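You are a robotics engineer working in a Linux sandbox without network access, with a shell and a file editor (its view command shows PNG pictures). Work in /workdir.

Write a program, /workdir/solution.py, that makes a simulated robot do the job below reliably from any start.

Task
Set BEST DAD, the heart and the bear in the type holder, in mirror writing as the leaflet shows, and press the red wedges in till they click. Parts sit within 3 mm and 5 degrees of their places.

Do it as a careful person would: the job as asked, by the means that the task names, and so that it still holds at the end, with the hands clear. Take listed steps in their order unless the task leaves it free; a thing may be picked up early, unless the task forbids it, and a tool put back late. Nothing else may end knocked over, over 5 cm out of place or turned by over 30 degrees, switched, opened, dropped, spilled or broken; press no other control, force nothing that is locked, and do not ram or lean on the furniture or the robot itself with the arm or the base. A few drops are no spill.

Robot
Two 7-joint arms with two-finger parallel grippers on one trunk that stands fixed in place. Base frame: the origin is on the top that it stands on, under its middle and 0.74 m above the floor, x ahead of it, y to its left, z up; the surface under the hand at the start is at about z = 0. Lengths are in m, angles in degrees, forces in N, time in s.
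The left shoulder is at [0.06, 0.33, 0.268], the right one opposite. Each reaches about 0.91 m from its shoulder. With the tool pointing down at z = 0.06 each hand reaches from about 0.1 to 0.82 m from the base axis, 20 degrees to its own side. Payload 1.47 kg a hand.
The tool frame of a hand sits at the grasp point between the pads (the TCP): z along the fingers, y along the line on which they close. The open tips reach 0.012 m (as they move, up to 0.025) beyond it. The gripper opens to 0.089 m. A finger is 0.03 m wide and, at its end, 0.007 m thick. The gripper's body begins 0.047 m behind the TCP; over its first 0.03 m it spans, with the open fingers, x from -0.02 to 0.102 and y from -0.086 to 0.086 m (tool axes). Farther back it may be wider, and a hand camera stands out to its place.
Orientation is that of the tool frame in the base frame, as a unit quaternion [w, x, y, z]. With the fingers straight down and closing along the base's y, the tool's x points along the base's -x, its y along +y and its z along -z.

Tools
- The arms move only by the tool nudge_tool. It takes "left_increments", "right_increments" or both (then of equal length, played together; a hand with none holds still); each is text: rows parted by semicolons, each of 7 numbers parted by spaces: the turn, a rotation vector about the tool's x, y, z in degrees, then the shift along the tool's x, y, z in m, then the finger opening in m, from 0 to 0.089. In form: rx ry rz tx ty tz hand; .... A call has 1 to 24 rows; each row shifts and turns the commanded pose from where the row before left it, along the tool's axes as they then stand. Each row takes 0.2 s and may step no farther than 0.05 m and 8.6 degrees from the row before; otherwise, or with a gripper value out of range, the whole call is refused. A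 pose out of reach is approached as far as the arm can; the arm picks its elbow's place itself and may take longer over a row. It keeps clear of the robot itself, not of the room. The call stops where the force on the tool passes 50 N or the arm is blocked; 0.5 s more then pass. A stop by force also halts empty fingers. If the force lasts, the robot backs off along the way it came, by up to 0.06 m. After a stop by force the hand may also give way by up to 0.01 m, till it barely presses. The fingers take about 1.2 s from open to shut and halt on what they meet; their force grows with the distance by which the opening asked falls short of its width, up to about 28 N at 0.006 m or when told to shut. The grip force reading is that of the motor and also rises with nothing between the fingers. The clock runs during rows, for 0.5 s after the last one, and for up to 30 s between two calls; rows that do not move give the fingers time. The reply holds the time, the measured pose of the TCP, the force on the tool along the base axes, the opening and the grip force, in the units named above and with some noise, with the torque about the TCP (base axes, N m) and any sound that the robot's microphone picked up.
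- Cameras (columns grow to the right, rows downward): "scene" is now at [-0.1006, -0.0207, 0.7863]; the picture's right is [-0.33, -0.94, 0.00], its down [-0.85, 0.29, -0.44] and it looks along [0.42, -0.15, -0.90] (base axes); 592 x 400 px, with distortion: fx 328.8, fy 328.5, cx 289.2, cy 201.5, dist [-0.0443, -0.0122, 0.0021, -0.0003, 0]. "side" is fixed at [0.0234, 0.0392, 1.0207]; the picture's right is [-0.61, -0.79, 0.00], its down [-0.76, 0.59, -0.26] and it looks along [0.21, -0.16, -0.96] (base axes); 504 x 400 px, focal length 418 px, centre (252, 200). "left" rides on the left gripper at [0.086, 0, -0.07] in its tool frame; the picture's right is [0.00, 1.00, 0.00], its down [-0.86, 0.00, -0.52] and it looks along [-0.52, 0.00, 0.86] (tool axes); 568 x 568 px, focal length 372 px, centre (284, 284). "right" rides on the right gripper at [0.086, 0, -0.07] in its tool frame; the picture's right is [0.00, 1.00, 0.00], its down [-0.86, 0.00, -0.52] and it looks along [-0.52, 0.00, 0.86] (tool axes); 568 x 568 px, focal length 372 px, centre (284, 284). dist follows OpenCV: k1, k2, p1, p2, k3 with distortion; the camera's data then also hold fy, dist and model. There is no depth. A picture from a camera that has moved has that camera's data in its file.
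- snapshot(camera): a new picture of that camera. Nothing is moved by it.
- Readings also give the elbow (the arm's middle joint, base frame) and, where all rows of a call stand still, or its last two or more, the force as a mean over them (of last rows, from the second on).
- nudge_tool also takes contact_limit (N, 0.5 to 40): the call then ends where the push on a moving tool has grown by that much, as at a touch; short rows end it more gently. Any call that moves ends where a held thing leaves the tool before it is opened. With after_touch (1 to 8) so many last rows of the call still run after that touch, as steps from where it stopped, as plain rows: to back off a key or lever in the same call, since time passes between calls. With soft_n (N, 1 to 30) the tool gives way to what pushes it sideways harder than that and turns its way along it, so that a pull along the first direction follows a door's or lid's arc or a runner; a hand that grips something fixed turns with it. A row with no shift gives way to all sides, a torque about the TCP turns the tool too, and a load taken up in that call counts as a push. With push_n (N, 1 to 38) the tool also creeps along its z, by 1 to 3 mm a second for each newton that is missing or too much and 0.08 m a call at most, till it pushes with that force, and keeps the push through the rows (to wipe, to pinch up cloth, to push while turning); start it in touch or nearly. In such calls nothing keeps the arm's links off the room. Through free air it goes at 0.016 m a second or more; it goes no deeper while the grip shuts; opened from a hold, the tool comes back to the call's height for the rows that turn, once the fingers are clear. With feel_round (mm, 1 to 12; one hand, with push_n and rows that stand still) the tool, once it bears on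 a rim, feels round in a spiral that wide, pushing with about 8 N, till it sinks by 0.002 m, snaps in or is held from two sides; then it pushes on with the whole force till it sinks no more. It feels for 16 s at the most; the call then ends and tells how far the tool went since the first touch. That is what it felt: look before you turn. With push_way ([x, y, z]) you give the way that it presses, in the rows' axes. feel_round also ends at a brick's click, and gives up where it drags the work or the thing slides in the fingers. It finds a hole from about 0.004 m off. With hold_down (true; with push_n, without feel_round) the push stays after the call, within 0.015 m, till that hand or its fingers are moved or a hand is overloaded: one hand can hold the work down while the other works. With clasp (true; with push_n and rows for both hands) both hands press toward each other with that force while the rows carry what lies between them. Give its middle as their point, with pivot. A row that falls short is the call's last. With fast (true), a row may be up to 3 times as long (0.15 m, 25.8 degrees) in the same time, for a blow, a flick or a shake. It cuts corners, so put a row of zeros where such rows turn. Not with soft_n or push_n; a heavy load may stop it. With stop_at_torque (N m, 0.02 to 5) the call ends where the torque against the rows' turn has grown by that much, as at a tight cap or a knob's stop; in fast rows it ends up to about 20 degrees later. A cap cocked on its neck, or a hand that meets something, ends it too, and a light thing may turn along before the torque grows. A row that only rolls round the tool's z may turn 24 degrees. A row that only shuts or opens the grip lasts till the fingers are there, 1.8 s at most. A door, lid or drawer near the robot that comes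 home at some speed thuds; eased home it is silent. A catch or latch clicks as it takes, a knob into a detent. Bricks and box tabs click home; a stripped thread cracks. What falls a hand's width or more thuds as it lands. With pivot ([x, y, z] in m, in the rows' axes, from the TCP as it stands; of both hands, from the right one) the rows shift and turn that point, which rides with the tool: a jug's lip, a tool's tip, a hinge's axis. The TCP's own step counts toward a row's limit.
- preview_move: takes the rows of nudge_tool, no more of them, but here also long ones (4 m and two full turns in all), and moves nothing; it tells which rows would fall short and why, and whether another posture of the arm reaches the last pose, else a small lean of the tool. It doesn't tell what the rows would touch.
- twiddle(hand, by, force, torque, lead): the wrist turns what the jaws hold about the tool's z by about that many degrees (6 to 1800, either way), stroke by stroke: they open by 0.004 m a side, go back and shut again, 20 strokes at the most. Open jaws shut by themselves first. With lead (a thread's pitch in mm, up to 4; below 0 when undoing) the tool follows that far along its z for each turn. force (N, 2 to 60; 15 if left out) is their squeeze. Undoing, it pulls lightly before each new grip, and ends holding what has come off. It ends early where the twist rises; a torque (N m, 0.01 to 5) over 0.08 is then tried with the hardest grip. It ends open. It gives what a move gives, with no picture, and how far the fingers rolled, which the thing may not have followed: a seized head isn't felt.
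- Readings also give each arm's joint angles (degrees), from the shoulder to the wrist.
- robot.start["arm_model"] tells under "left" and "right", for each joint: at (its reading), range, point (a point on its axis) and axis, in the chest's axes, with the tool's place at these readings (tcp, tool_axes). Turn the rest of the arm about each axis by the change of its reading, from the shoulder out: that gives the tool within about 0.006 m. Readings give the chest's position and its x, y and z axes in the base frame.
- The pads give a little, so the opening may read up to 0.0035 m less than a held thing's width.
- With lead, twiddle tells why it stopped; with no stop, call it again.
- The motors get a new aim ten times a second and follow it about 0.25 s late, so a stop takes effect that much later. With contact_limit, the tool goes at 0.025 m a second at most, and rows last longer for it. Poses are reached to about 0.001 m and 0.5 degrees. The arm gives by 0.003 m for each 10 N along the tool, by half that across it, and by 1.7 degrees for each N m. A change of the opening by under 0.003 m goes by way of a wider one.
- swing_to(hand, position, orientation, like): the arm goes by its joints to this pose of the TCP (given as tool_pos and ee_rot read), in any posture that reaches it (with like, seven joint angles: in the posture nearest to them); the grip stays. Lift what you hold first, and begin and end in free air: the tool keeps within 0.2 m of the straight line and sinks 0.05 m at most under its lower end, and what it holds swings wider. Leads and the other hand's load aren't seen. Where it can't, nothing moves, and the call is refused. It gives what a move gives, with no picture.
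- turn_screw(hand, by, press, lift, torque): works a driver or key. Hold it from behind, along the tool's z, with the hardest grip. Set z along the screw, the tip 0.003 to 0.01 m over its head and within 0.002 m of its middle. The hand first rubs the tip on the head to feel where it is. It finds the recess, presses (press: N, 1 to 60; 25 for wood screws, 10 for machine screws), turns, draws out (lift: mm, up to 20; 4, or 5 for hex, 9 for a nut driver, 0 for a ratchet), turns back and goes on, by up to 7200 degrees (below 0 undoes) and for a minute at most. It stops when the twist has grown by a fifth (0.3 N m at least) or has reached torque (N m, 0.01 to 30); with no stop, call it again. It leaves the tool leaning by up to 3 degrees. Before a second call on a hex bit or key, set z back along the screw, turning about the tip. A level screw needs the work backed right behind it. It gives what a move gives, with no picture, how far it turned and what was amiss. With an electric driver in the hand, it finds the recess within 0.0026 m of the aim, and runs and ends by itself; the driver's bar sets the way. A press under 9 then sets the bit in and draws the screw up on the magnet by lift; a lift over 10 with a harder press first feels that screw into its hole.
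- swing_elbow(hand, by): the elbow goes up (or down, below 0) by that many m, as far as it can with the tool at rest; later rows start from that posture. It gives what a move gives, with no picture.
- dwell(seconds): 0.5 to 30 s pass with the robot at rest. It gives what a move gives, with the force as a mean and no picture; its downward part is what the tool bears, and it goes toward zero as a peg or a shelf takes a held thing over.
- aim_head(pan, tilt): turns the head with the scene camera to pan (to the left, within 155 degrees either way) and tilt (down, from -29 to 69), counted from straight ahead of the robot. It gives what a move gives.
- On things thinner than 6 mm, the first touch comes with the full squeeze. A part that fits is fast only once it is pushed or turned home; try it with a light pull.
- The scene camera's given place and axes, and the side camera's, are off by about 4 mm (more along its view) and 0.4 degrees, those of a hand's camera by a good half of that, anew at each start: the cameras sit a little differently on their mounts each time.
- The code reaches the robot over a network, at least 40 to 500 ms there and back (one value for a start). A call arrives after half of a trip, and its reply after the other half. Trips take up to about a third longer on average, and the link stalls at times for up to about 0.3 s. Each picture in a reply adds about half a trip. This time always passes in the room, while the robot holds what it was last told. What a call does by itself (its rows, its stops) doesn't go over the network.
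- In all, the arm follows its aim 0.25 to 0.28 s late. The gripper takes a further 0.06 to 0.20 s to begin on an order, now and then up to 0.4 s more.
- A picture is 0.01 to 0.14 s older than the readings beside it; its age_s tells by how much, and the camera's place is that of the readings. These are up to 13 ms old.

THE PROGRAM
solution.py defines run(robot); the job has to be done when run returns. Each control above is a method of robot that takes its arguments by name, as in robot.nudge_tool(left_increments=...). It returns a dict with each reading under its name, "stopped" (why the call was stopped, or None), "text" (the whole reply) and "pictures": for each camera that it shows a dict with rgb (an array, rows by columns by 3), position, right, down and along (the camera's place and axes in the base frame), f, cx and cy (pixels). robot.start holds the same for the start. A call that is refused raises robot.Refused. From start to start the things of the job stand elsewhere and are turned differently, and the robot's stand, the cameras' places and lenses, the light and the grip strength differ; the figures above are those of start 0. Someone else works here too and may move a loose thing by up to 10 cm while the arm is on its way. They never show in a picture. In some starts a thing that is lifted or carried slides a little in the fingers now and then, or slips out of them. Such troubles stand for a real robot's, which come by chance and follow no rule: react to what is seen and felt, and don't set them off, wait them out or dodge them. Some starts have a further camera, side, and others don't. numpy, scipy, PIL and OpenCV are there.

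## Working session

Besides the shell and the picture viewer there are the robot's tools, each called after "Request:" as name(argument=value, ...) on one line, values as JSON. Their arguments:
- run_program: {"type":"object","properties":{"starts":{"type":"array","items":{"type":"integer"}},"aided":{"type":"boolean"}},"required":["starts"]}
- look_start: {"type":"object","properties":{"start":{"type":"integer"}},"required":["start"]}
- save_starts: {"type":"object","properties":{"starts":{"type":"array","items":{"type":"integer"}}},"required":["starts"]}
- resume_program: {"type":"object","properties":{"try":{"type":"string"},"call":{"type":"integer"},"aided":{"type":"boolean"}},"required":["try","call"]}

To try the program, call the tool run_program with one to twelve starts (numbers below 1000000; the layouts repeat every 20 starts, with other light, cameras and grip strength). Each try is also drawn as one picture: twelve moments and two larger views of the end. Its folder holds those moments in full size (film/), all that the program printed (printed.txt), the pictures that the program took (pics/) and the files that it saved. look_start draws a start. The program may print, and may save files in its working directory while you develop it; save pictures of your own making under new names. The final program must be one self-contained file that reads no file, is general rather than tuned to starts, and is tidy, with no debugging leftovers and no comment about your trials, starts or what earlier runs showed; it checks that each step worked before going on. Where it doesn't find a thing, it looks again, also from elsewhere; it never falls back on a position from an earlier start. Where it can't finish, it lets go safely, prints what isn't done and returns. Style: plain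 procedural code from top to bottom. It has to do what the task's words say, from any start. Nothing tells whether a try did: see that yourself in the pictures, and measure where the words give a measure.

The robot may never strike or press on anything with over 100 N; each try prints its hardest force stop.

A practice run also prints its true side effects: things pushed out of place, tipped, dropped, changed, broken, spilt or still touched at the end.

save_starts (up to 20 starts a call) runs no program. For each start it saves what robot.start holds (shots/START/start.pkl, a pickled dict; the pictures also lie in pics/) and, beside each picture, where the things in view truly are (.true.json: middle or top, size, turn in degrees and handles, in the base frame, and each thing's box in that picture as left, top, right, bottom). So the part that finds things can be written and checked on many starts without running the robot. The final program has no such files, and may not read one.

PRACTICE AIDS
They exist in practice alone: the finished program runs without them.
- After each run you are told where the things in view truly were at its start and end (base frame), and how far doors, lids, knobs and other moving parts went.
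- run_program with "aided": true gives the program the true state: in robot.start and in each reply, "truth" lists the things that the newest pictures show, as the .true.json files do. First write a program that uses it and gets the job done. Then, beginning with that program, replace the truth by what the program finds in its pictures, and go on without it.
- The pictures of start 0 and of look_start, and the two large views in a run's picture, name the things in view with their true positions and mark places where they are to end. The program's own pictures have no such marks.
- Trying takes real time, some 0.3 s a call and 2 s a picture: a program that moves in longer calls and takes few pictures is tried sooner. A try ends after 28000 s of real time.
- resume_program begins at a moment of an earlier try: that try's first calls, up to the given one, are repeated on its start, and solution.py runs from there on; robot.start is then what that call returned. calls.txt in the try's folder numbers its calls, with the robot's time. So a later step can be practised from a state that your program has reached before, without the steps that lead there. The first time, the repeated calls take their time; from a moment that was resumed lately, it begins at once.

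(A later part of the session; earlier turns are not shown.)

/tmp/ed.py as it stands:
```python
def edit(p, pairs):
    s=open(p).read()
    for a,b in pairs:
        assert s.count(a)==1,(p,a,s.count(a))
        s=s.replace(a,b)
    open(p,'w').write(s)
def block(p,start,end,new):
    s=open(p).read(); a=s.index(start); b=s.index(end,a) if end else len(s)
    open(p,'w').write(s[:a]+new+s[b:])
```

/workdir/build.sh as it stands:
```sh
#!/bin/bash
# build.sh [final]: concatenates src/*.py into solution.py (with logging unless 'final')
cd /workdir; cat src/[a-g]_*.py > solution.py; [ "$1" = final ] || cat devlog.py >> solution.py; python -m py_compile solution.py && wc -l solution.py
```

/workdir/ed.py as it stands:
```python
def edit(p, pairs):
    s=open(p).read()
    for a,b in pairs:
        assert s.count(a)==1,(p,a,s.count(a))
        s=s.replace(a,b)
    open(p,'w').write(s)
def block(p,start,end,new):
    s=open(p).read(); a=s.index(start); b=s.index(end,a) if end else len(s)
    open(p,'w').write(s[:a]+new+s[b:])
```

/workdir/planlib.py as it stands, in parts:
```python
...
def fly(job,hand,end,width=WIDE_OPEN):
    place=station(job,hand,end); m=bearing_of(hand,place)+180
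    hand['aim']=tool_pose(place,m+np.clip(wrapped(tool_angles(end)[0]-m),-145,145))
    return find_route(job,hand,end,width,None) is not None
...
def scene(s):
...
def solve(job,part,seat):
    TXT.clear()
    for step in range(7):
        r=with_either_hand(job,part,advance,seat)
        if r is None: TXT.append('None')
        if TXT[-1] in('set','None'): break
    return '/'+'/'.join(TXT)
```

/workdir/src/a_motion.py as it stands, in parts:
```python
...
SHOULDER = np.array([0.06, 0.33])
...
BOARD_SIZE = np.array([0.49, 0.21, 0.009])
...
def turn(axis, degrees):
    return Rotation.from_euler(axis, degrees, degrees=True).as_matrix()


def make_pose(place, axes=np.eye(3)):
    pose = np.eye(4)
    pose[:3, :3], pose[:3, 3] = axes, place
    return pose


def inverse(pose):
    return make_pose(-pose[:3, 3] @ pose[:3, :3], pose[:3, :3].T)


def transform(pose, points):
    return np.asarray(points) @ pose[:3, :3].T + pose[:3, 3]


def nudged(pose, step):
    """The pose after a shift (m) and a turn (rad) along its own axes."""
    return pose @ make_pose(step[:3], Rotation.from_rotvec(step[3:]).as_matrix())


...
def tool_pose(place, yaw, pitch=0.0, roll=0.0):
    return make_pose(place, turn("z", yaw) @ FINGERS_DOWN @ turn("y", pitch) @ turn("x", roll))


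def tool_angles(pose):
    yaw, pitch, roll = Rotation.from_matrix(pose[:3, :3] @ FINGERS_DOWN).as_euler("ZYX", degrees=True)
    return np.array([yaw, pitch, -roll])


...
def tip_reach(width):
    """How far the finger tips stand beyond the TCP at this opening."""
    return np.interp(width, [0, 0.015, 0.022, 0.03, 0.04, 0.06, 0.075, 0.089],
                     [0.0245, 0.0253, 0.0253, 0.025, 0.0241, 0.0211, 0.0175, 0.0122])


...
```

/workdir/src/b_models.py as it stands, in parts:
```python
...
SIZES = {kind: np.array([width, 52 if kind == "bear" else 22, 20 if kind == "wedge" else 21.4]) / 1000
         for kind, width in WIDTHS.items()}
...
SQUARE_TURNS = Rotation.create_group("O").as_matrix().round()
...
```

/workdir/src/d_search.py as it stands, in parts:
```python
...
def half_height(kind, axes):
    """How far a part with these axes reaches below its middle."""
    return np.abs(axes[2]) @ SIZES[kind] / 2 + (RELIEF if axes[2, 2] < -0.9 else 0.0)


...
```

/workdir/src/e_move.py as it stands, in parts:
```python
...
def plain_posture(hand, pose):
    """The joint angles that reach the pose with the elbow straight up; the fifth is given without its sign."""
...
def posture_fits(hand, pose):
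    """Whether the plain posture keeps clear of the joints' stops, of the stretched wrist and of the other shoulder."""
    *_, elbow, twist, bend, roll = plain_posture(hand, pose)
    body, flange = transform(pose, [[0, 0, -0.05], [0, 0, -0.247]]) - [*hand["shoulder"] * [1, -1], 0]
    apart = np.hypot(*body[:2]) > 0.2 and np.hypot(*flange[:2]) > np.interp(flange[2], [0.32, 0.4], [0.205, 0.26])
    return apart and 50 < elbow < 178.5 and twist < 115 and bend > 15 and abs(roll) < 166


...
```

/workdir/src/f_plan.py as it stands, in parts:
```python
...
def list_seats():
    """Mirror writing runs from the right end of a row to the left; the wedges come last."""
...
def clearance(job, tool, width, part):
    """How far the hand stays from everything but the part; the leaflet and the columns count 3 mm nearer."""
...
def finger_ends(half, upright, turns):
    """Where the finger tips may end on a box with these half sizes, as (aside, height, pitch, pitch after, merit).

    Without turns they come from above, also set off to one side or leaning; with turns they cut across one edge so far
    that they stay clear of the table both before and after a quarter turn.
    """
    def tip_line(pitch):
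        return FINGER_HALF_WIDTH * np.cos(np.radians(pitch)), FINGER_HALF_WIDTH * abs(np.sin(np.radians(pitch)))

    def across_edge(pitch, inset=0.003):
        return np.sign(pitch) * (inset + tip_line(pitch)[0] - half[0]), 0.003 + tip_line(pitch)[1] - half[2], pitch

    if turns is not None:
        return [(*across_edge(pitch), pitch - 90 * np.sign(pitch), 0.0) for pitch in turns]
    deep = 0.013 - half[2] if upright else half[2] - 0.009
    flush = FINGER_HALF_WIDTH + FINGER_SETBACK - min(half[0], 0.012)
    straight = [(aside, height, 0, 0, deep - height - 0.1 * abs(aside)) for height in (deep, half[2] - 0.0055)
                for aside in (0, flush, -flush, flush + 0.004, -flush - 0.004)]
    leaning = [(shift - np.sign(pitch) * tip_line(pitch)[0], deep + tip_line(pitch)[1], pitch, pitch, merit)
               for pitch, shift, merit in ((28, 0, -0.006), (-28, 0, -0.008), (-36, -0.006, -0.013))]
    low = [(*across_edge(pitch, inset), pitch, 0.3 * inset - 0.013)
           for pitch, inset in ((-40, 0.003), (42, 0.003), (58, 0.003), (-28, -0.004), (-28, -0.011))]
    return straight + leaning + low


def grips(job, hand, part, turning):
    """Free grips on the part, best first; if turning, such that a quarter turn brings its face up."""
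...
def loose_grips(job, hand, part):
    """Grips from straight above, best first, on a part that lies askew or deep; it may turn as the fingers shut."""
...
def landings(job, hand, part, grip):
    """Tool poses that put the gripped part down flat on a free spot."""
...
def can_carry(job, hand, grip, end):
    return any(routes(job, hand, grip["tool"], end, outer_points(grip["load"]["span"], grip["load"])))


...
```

```bash
cd /workdir && cat > /tmp/c5.py <<'E'
exec(open('/workdir/planlib.py').read())
job=scene(0)
for kind,c,yaw in (('E',(.163,-.331),121),('wedge',(.151,.364),165),('T',(.155,-.297),-20),('T',(.144,-.282),85),('B',(.147,.273),174),('A',(.165,.33),-16)):
    part=dict(kind=kind,pose=make_pose([*c,SIZES[kind][2]/2],turn('z',yaw)),share=.7,lead=30,inspected=False)
    job['parts']=[part]; job['failures']=[]; hand=job['hands']['left' if c[1]>0 else 'right']
    print(kind,c,yaw,'r %.3f'%np.linalg.norm(c-hand['shoulder']),len(grips(job,hand,part,False)),len(list(loose_grips(job,hand,part))))
    for axes in sorted(SQUARE_TURNS, key=lambda axes: -part["pose"][2, :3] @ axes[:, 2])[:4]:
        half = SIZES[part["kind"]] @ np.abs(axes) / 2
        for aside, height, pitch, pitch_after, merit in finger_ends(half, True, None):
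            tips = part["pose"] @ make_pose([0, 0, 0], axes) @ tool_pose([aside, 0, height], 0, pitch)
            tool = nudged(tips, [0, 0, -tip_reach(2 * half[1]), 0, 0, 0]); w=round(2*half[1]+.007,3)
            x, y, _ = transform(tool, [[0, -0.021, 0.033], [0, 0.021, 0.033]]).T
            g=np.hypot(x - SHOULDER[0] - 0.02, np.abs(y) - SHOULDER[1]).min() - 0.066
            q=plain_posture(hand,tool)
            if q[3]<184 and g>-0.003: print('   ',np.round(tool_angles(tool)),'aside %.0f'%(aside*1e3),'fits',posture_fits(hand,tool),np.round(q[3:]),'guard %.1f'%(g*1e3),'clear %.1f'%(1e3*clearance(job,tool,w,part)))
E
python /tmp/c5.py
```

```text
E (0.163, -0.331) 121 r 0.103 0 0
    [-59.  42.  -0.] aside 6 fits False [ 168.   17.   60. -172.] guard 0.7 clear -2.3
    [-59.  58.   0.] aside 3 fits False [ 156.   17.   69. -176.] guard -2.2 clear -5.2
    [121. -40.  -0.] aside -6 fits True [169.  17.  59.   9.] guard 1.1 clear -1.9
    [121.  58.  -0.] aside 3 fits False [174.  30.  62. 177.] guard 2.5 clear -36.5
    [121. -28.  -0.] aside -1 fits False [180.  17.  54.  17.] guard -1.5 clear -4.5
    [-149.  -36.   -0.] aside 6 fits True [171.   9.  60.  -7.] guard -1.9 clear -4.9
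    [-149.  -40.   -0.] aside -3 fits True [166.   9.  60.  -5.] guard 6.8 clear -0.2
    [-149.   58.   -0.] aside -0 fits False [ 183.   27.   60. -179.] guard 14.5 clear -55.1
    [-149.  -28.   -0.] aside 2 fits True [177.   9.  54.  -9.] guard 3.1 clear 0.1
    [31. 42. -0.] aside 3 fits False [164.   9.  61. 175.] guard 6.3 clear 3.0
    [31. 58.  0.] aside -0 fits False [151.   9.  72. 177.] guard 1.9 clear -1.1
wedge (0.151, 0.364) 165 r 0.097 0 0
    [-15.  42.   0.] aside 5 fits False [165.  10.  61. 175.] guard 1.0 clear -2.0
    [165. -40.  -0.] aside -5 fits True [167.  10.  60.  -5.] guard 1.5 clear -1.5
    [165.  58.  -0.] aside 2 fits False [ 181.   25.   60. -179.] guard 5.1 clear -54.9
    [165. -28.  -0.] aside -0 fits True [178.  10.  54. -10.] guard -2.0 clear -5.0
    [-105.  -40.   -0.] aside -3 fits True [170.  16.  59.   8.] guard -2.9 clear -5.9
    [-105.   58.    0.] aside -0 fits False [176.  28.  61. 178.] guard 3.6 clear -43.9
T (0.155, -0.297) -20 r 0.101 0 0
    [160. -40.  -0.] aside -6 fits True [167.  11.  59.   6.] guard 4.0 clear -0.2
    [160.  58.  -0.] aside 2 fits False [180.  27.  60. 179.] guard 6.6 clear -53.2
    [160. -28.  -0.] aside -1 fits True [178.  11.  54.  11.] guard 0.7 clear -2.3
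    [-20.  42.   0.] aside 6 fits False [ 165.   11.   61. -174.] guard 3.5 clear 0.5
    [-20.  58.  -0.] aside 2 fits False [ 152.   11.   71. -177.] guard -0.4 clear -3.4
    [70. 42.  0.] aside 3 fits False [167.  15.  60. 173.] guard 0.7 clear -2.3
    [-110.  -40.   -0.] aside -3 fits True [169.  15.  59.  -8.] guard 1.1 clear -1.9
    [-110.   58.   -0.] aside -0 fits False [ 177.   30.   61. -178.] guard 7.9 clear -44.7
    [-110.  -28.   -0.] aside 2 fits False [180.  14.  54. -14.] guard -2.1 clear -5.1
T (0.144, -0.282) 85 r 0.097 0 0
    [-95. -40.  -0.] aside -6 fits True [170.  16.  59.  -8.] guard 0.7 clear -2.3
    [-95.  58.  -0.] aside 2 fits False [ 175.   28.   62. -178.] guard 3.2 clear -44.7
    [-95. -28.  -0.] aside -1 fits False [181.  15.  55. -15.] guard -2.4 clear -5.4
    [85. 42. -0.] aside 6 fits False [168.  16.  60. 173.] guard 0.3 clear -2.7
    [175. -40.  -0.] aside -3 fits True [167.  10.  60.   5.] guard 0.5 clear -2.5
    [175.  58.  -0.] aside -0 fits False [182.  25.  60. 179.] guard 7.7 clear -54.3
    [175. -28.  -0.] aside 2 fits True [178.  10.  55.  10.] guard -2.9 clear -5.9
    [-5. 42.  0.] aside 3 fits False [ 165.   10.   61. -175.] guard 0.1 clear -2.9
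B (0.147, 0.273) 174 r 0.104 6 0
    [-6. 42. -0.] aside 5 fits False [ 163.    8.   61. -176.] guard 12.0 clear 3.2
    [-6. 58. -0.] aside 2 fits False [ 150.    8.   72. -178.] guard 7.8 clear 3.1
    [174. -36.  -0.] aside 6 fits True [170.   8.  61.   6.] guard 2.3 clear -0.7
    [174. -40.  -0.] aside -5 fits True [165.   8.  60.   4.] guard 12.6 clear 3.2
    [174. -28.  -0.] aside -0 fits True [176.   8.  54.   7.] guard 8.9 clear 3.2
    [174. -28.  -0.] aside 7 fits True [177.   8.  54.   8.] guard 2.5 clear -0.5
    [-96.  42.  -0.] aside 3 fits False [169.  19.  59. 171.] guard 4.2 clear 1.2
    [-96.  58.  -0.] aside -0 fits False [157.  18.  69. 176.] guard 1.2 clear -1.8
    [ 84. -36.  -0.] aside 6 fits True [176.  18.  60. -14.] guard -1.3 clear -4.3
    [ 84. -40.  -0.] aside -3 fits True [171.  19.  58. -10.] guard 4.6 clear 1.6
    [84. 58.  0.] aside -0 fits False [ 173.   30.   62. -177.] guard 10.3 clear -30.5
    [ 84. -28.  -0.] aside 2 fits False [182.  18.  54. -18.] guard 2.0 clear -1.0
    [ 84. -28.  -0.] aside 9 fits False [183.  18.  55. -19.] guard -2.3 clear -5.3
A (0.165, 0.33) -16 r 0.105 6 0
    [164. -28.  -0.] aside 13 fits True [177.   5.  58.  -5.] guard -1.1 clear -4.1
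    [164. -36.   0.] aside 6 fits True [169.   5.  61.  -3.] guard 5.1 clear 2.1
    [164. -40.  -0.] aside -4 fits True [164.   5.  60.  -3.] guard 14.8 clear 3.2
    [164. -28.  -0.] aside 1 fits True [175.   5.  54.  -4.] guard 10.9 clear 3.2
    [164. -28.  -0.] aside 8 fits True [177.   5.  54.  -5.] guard 3.9 clear 0.9
    [-16.  28.  -0.] aside -13 fits False [177.   5.  58. 175.] guard -1.1 clear -22.1
    [-16.  42.  -0.] aside 4 fits False [162.   5.  62. 178.] guard 14.2 clear 3.2
    [-16.  58.  -0.] aside 0 fits False [149.   5.  73. 179.] guard 9.7 clear 3.1
    [ 74. -40.   0.] aside -3 fits False [183.  29.  59. -17.] guard -0.4 clear -23.0
    [74. 42. -0.] aside 3 fits False [ 172.   22.   59. -170.] guard -1.6 clear -4.6
    [74. 58. -0.] aside -0 fits False [ 160.   21.   67. -176.] guard -3.0 clear -6.0
    [-106.  -40.   -0.] aside -3 fits True [173.  22.  58.  11.] guard -1.4 clear -4.4
    [-106.   42.   -0.] aside 3 fits False [182.  29.  59. 165.] guard -0.2 clear -23.0
    [-106.   58.   -0.] aside -0 fits False [170.  29.  63. 176.] guard 1.7 clear -21.3
    [-106.  -28.   -0.] aside 2 fits False [184.  21.  55.  23.] guard -2.7 clear -5.7
```

```bash
cd /workdir && python - <<'E'
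from ed import *
edit('src/a_motion.py',[('.min() - 0.066\n','.min() - 0.065\n')])
edit('src/f_plan.py',[('''    low = [(*across_edge(pitch, inset), pitch, 0.3 * inset - 0.013)
           for pitch, inset in ((-40, 0.003), (42, 0.003), (58, 0.003), (-28, -0.004), (-28, -0.011))]
''','''    low = [(*across_edge(pitch, inset), pitch, -0.009 - inset)
           for pitch, inset in ((-40, 0.003), (42, 0.003), (58, 0.003), (-30, 0.004), (-35, 0.008))]
''')])
E
(OMP_NUM_THREADS=1 timeout 560 python montecarlo.py 1 150 col > /tmp/mc1.txt 2>&1 &) ; OMP_NUM_THREADS=1 timeout 500 python montecarlo.py 2 120 col; sleep 40; cat /tmp/mc1.txt
```

```text
col 3 of 120 ['T -z 0 [ 63. 230.] -7/shiftl/turnl/shiftl/turnl/set', 'T -z 0 [111. 239.] -70/shiftl/turnl/shiftl/turnl/set', 'D +y 0 [146. 275.] 93/None']
col 4 of 150 ['T -z 0 [ 117. -433.] -136/shiftr/turnr/shiftl/turnl/set', 'wedge +z 0 [151. 364.] 165/None', 'wedge -z 0 [158. 249.] -165/shiftl/turnl/shiftl/turnl/set', 'B +z 0 [147. 273.] 174/None']
```

```bash
cd /workdir && cat > /tmp/c6.py <<'E'
exec(open('/workdir/planlib.py').read())
for s in (0,2,10,12,15,17):
  job=scene(s)
  for kind,c,yaw,rest in (('B',(.147,.273),174,np.eye(3)),('D',(.146,.275),93,turn('x',90))):
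    l=transform(inverse(job['board']),[*c,0]); bey=(np.abs(l[:2])-BOARD_SIZE[:2]/2).max()
    part=dict(kind=kind,pose=make_pose([*c,half_height(kind,rest)],turn('z',yaw)@rest),share=.7,lead=30,inspected=False)
    job['parts']=[part]; job['failures']=[]; hand=job['hands']['left']; job['seats']=list_seats()
    G=grips(job,hand,part,False)
    print(s,job['holder'][:2,3],'beyond %.3f'%bey,kind,len(G),[(np.round(tool_angles(g['tool'])[:2]).tolist(),fly(job,hand,g['tool'],g['width']),sum(can_carry(job,hand,g,t) for t in islice(landings(job,hand,part,g),6))) for g in G[::2]],solve(job,part,[q for q in job['seats'] if q['kind']==kind][0]))
E
python /tmp/c6.py
```

```text
0 [ 0.32 -0.1 ] beyond 0.128 B 10 [([174.0, -40.0], True, 6), ([174.0, -30.0], True, 6), ([84.0, -40.0], True, 6), ([84.0, -35.0], True, 6), ([84.0, -35.0], True, 6)] /shiftl/set
0 [ 0.32 -0.1 ] beyond 0.130 D 12 [([-177.0, -40.0], True, 6), ([-177.0, -30.0], True, 6), ([-177.0, -40.0], True, 6), ([-177.0, -30.0], True, 6), ([-177.0, -35.0], True, 6), ([-177.0, -35.0], True, 6)] /shiftl/turnl/set
2 [ 0.32 -0.1 ] beyond 0.128 B 10 [([174.0, -40.0], True, 6), ([174.0, -30.0], True, 6), ([84.0, -40.0], True, 6), ([84.0, -35.0], True, 6), ([84.0, -35.0], True, 6)] /shiftl/set
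2 [ 0.32 -0.1 ] beyond 0.130 D 12 [([-177.0, -40.0], True, 6), ([-177.0, -30.0], True, 6), ([-177.0, -40.0], True, 6), ([-177.0, -30.0], True, 6), ([-177.0, -35.0], True, 6), ([-177.0, -35.0], True, 6)] /shiftl/turnl/set
10 [0.27 0.1 ] beyond 0.018 B 0 [] /None
10 [0.27 0.1 ] beyond 0.019 D 0 [] /None
12 [ 0.22 -0.05] beyond 0.078 B 8 [([174.0, -40.0], True, 6), ([174.0, -40.0], True, 6), ([84.0, -35.0], True, 6), ([84.0, -35.0], True, 6)] /shiftl/set
12 [ 0.22 -0.05] beyond 0.080 D 10 [([-177.0, -40.0], True, 6), ([-177.0, -30.0], True, 6), ([93.0, -30.0], True, 6), ([93.0, -35.0], True, 6), ([93.0, -35.0], True, 6)] /shiftl/turnl/set
15 [0.32 0.1 ] beyond 0.068 B 8 [([84.0, -40.0], True, 6), ([84.0, -40.0], True, 6), ([84.0, -35.0], True, 6), ([84.0, -35.0], True, 6)] /shiftl/set
15 [0.32 0.1 ] beyond 0.069 D 10 [([93.0, -40.0], True, 6), ([-177.0, -30.0], True, 6), ([93.0, -30.0], True, 6), ([93.0, -35.0], True, 6), ([93.0, -35.0], True, 6)] /turnl/set
17 [0.27 0.05] beyond 0.018 B 0 [] /None
17 [0.27 0.05] beyond 0.019 D 0 [] /None
```

```bash
cd /workdir && ./build.sh && awk 'length>120' src/*.py | wc -l
```

```text
1823 solution.py
0
```

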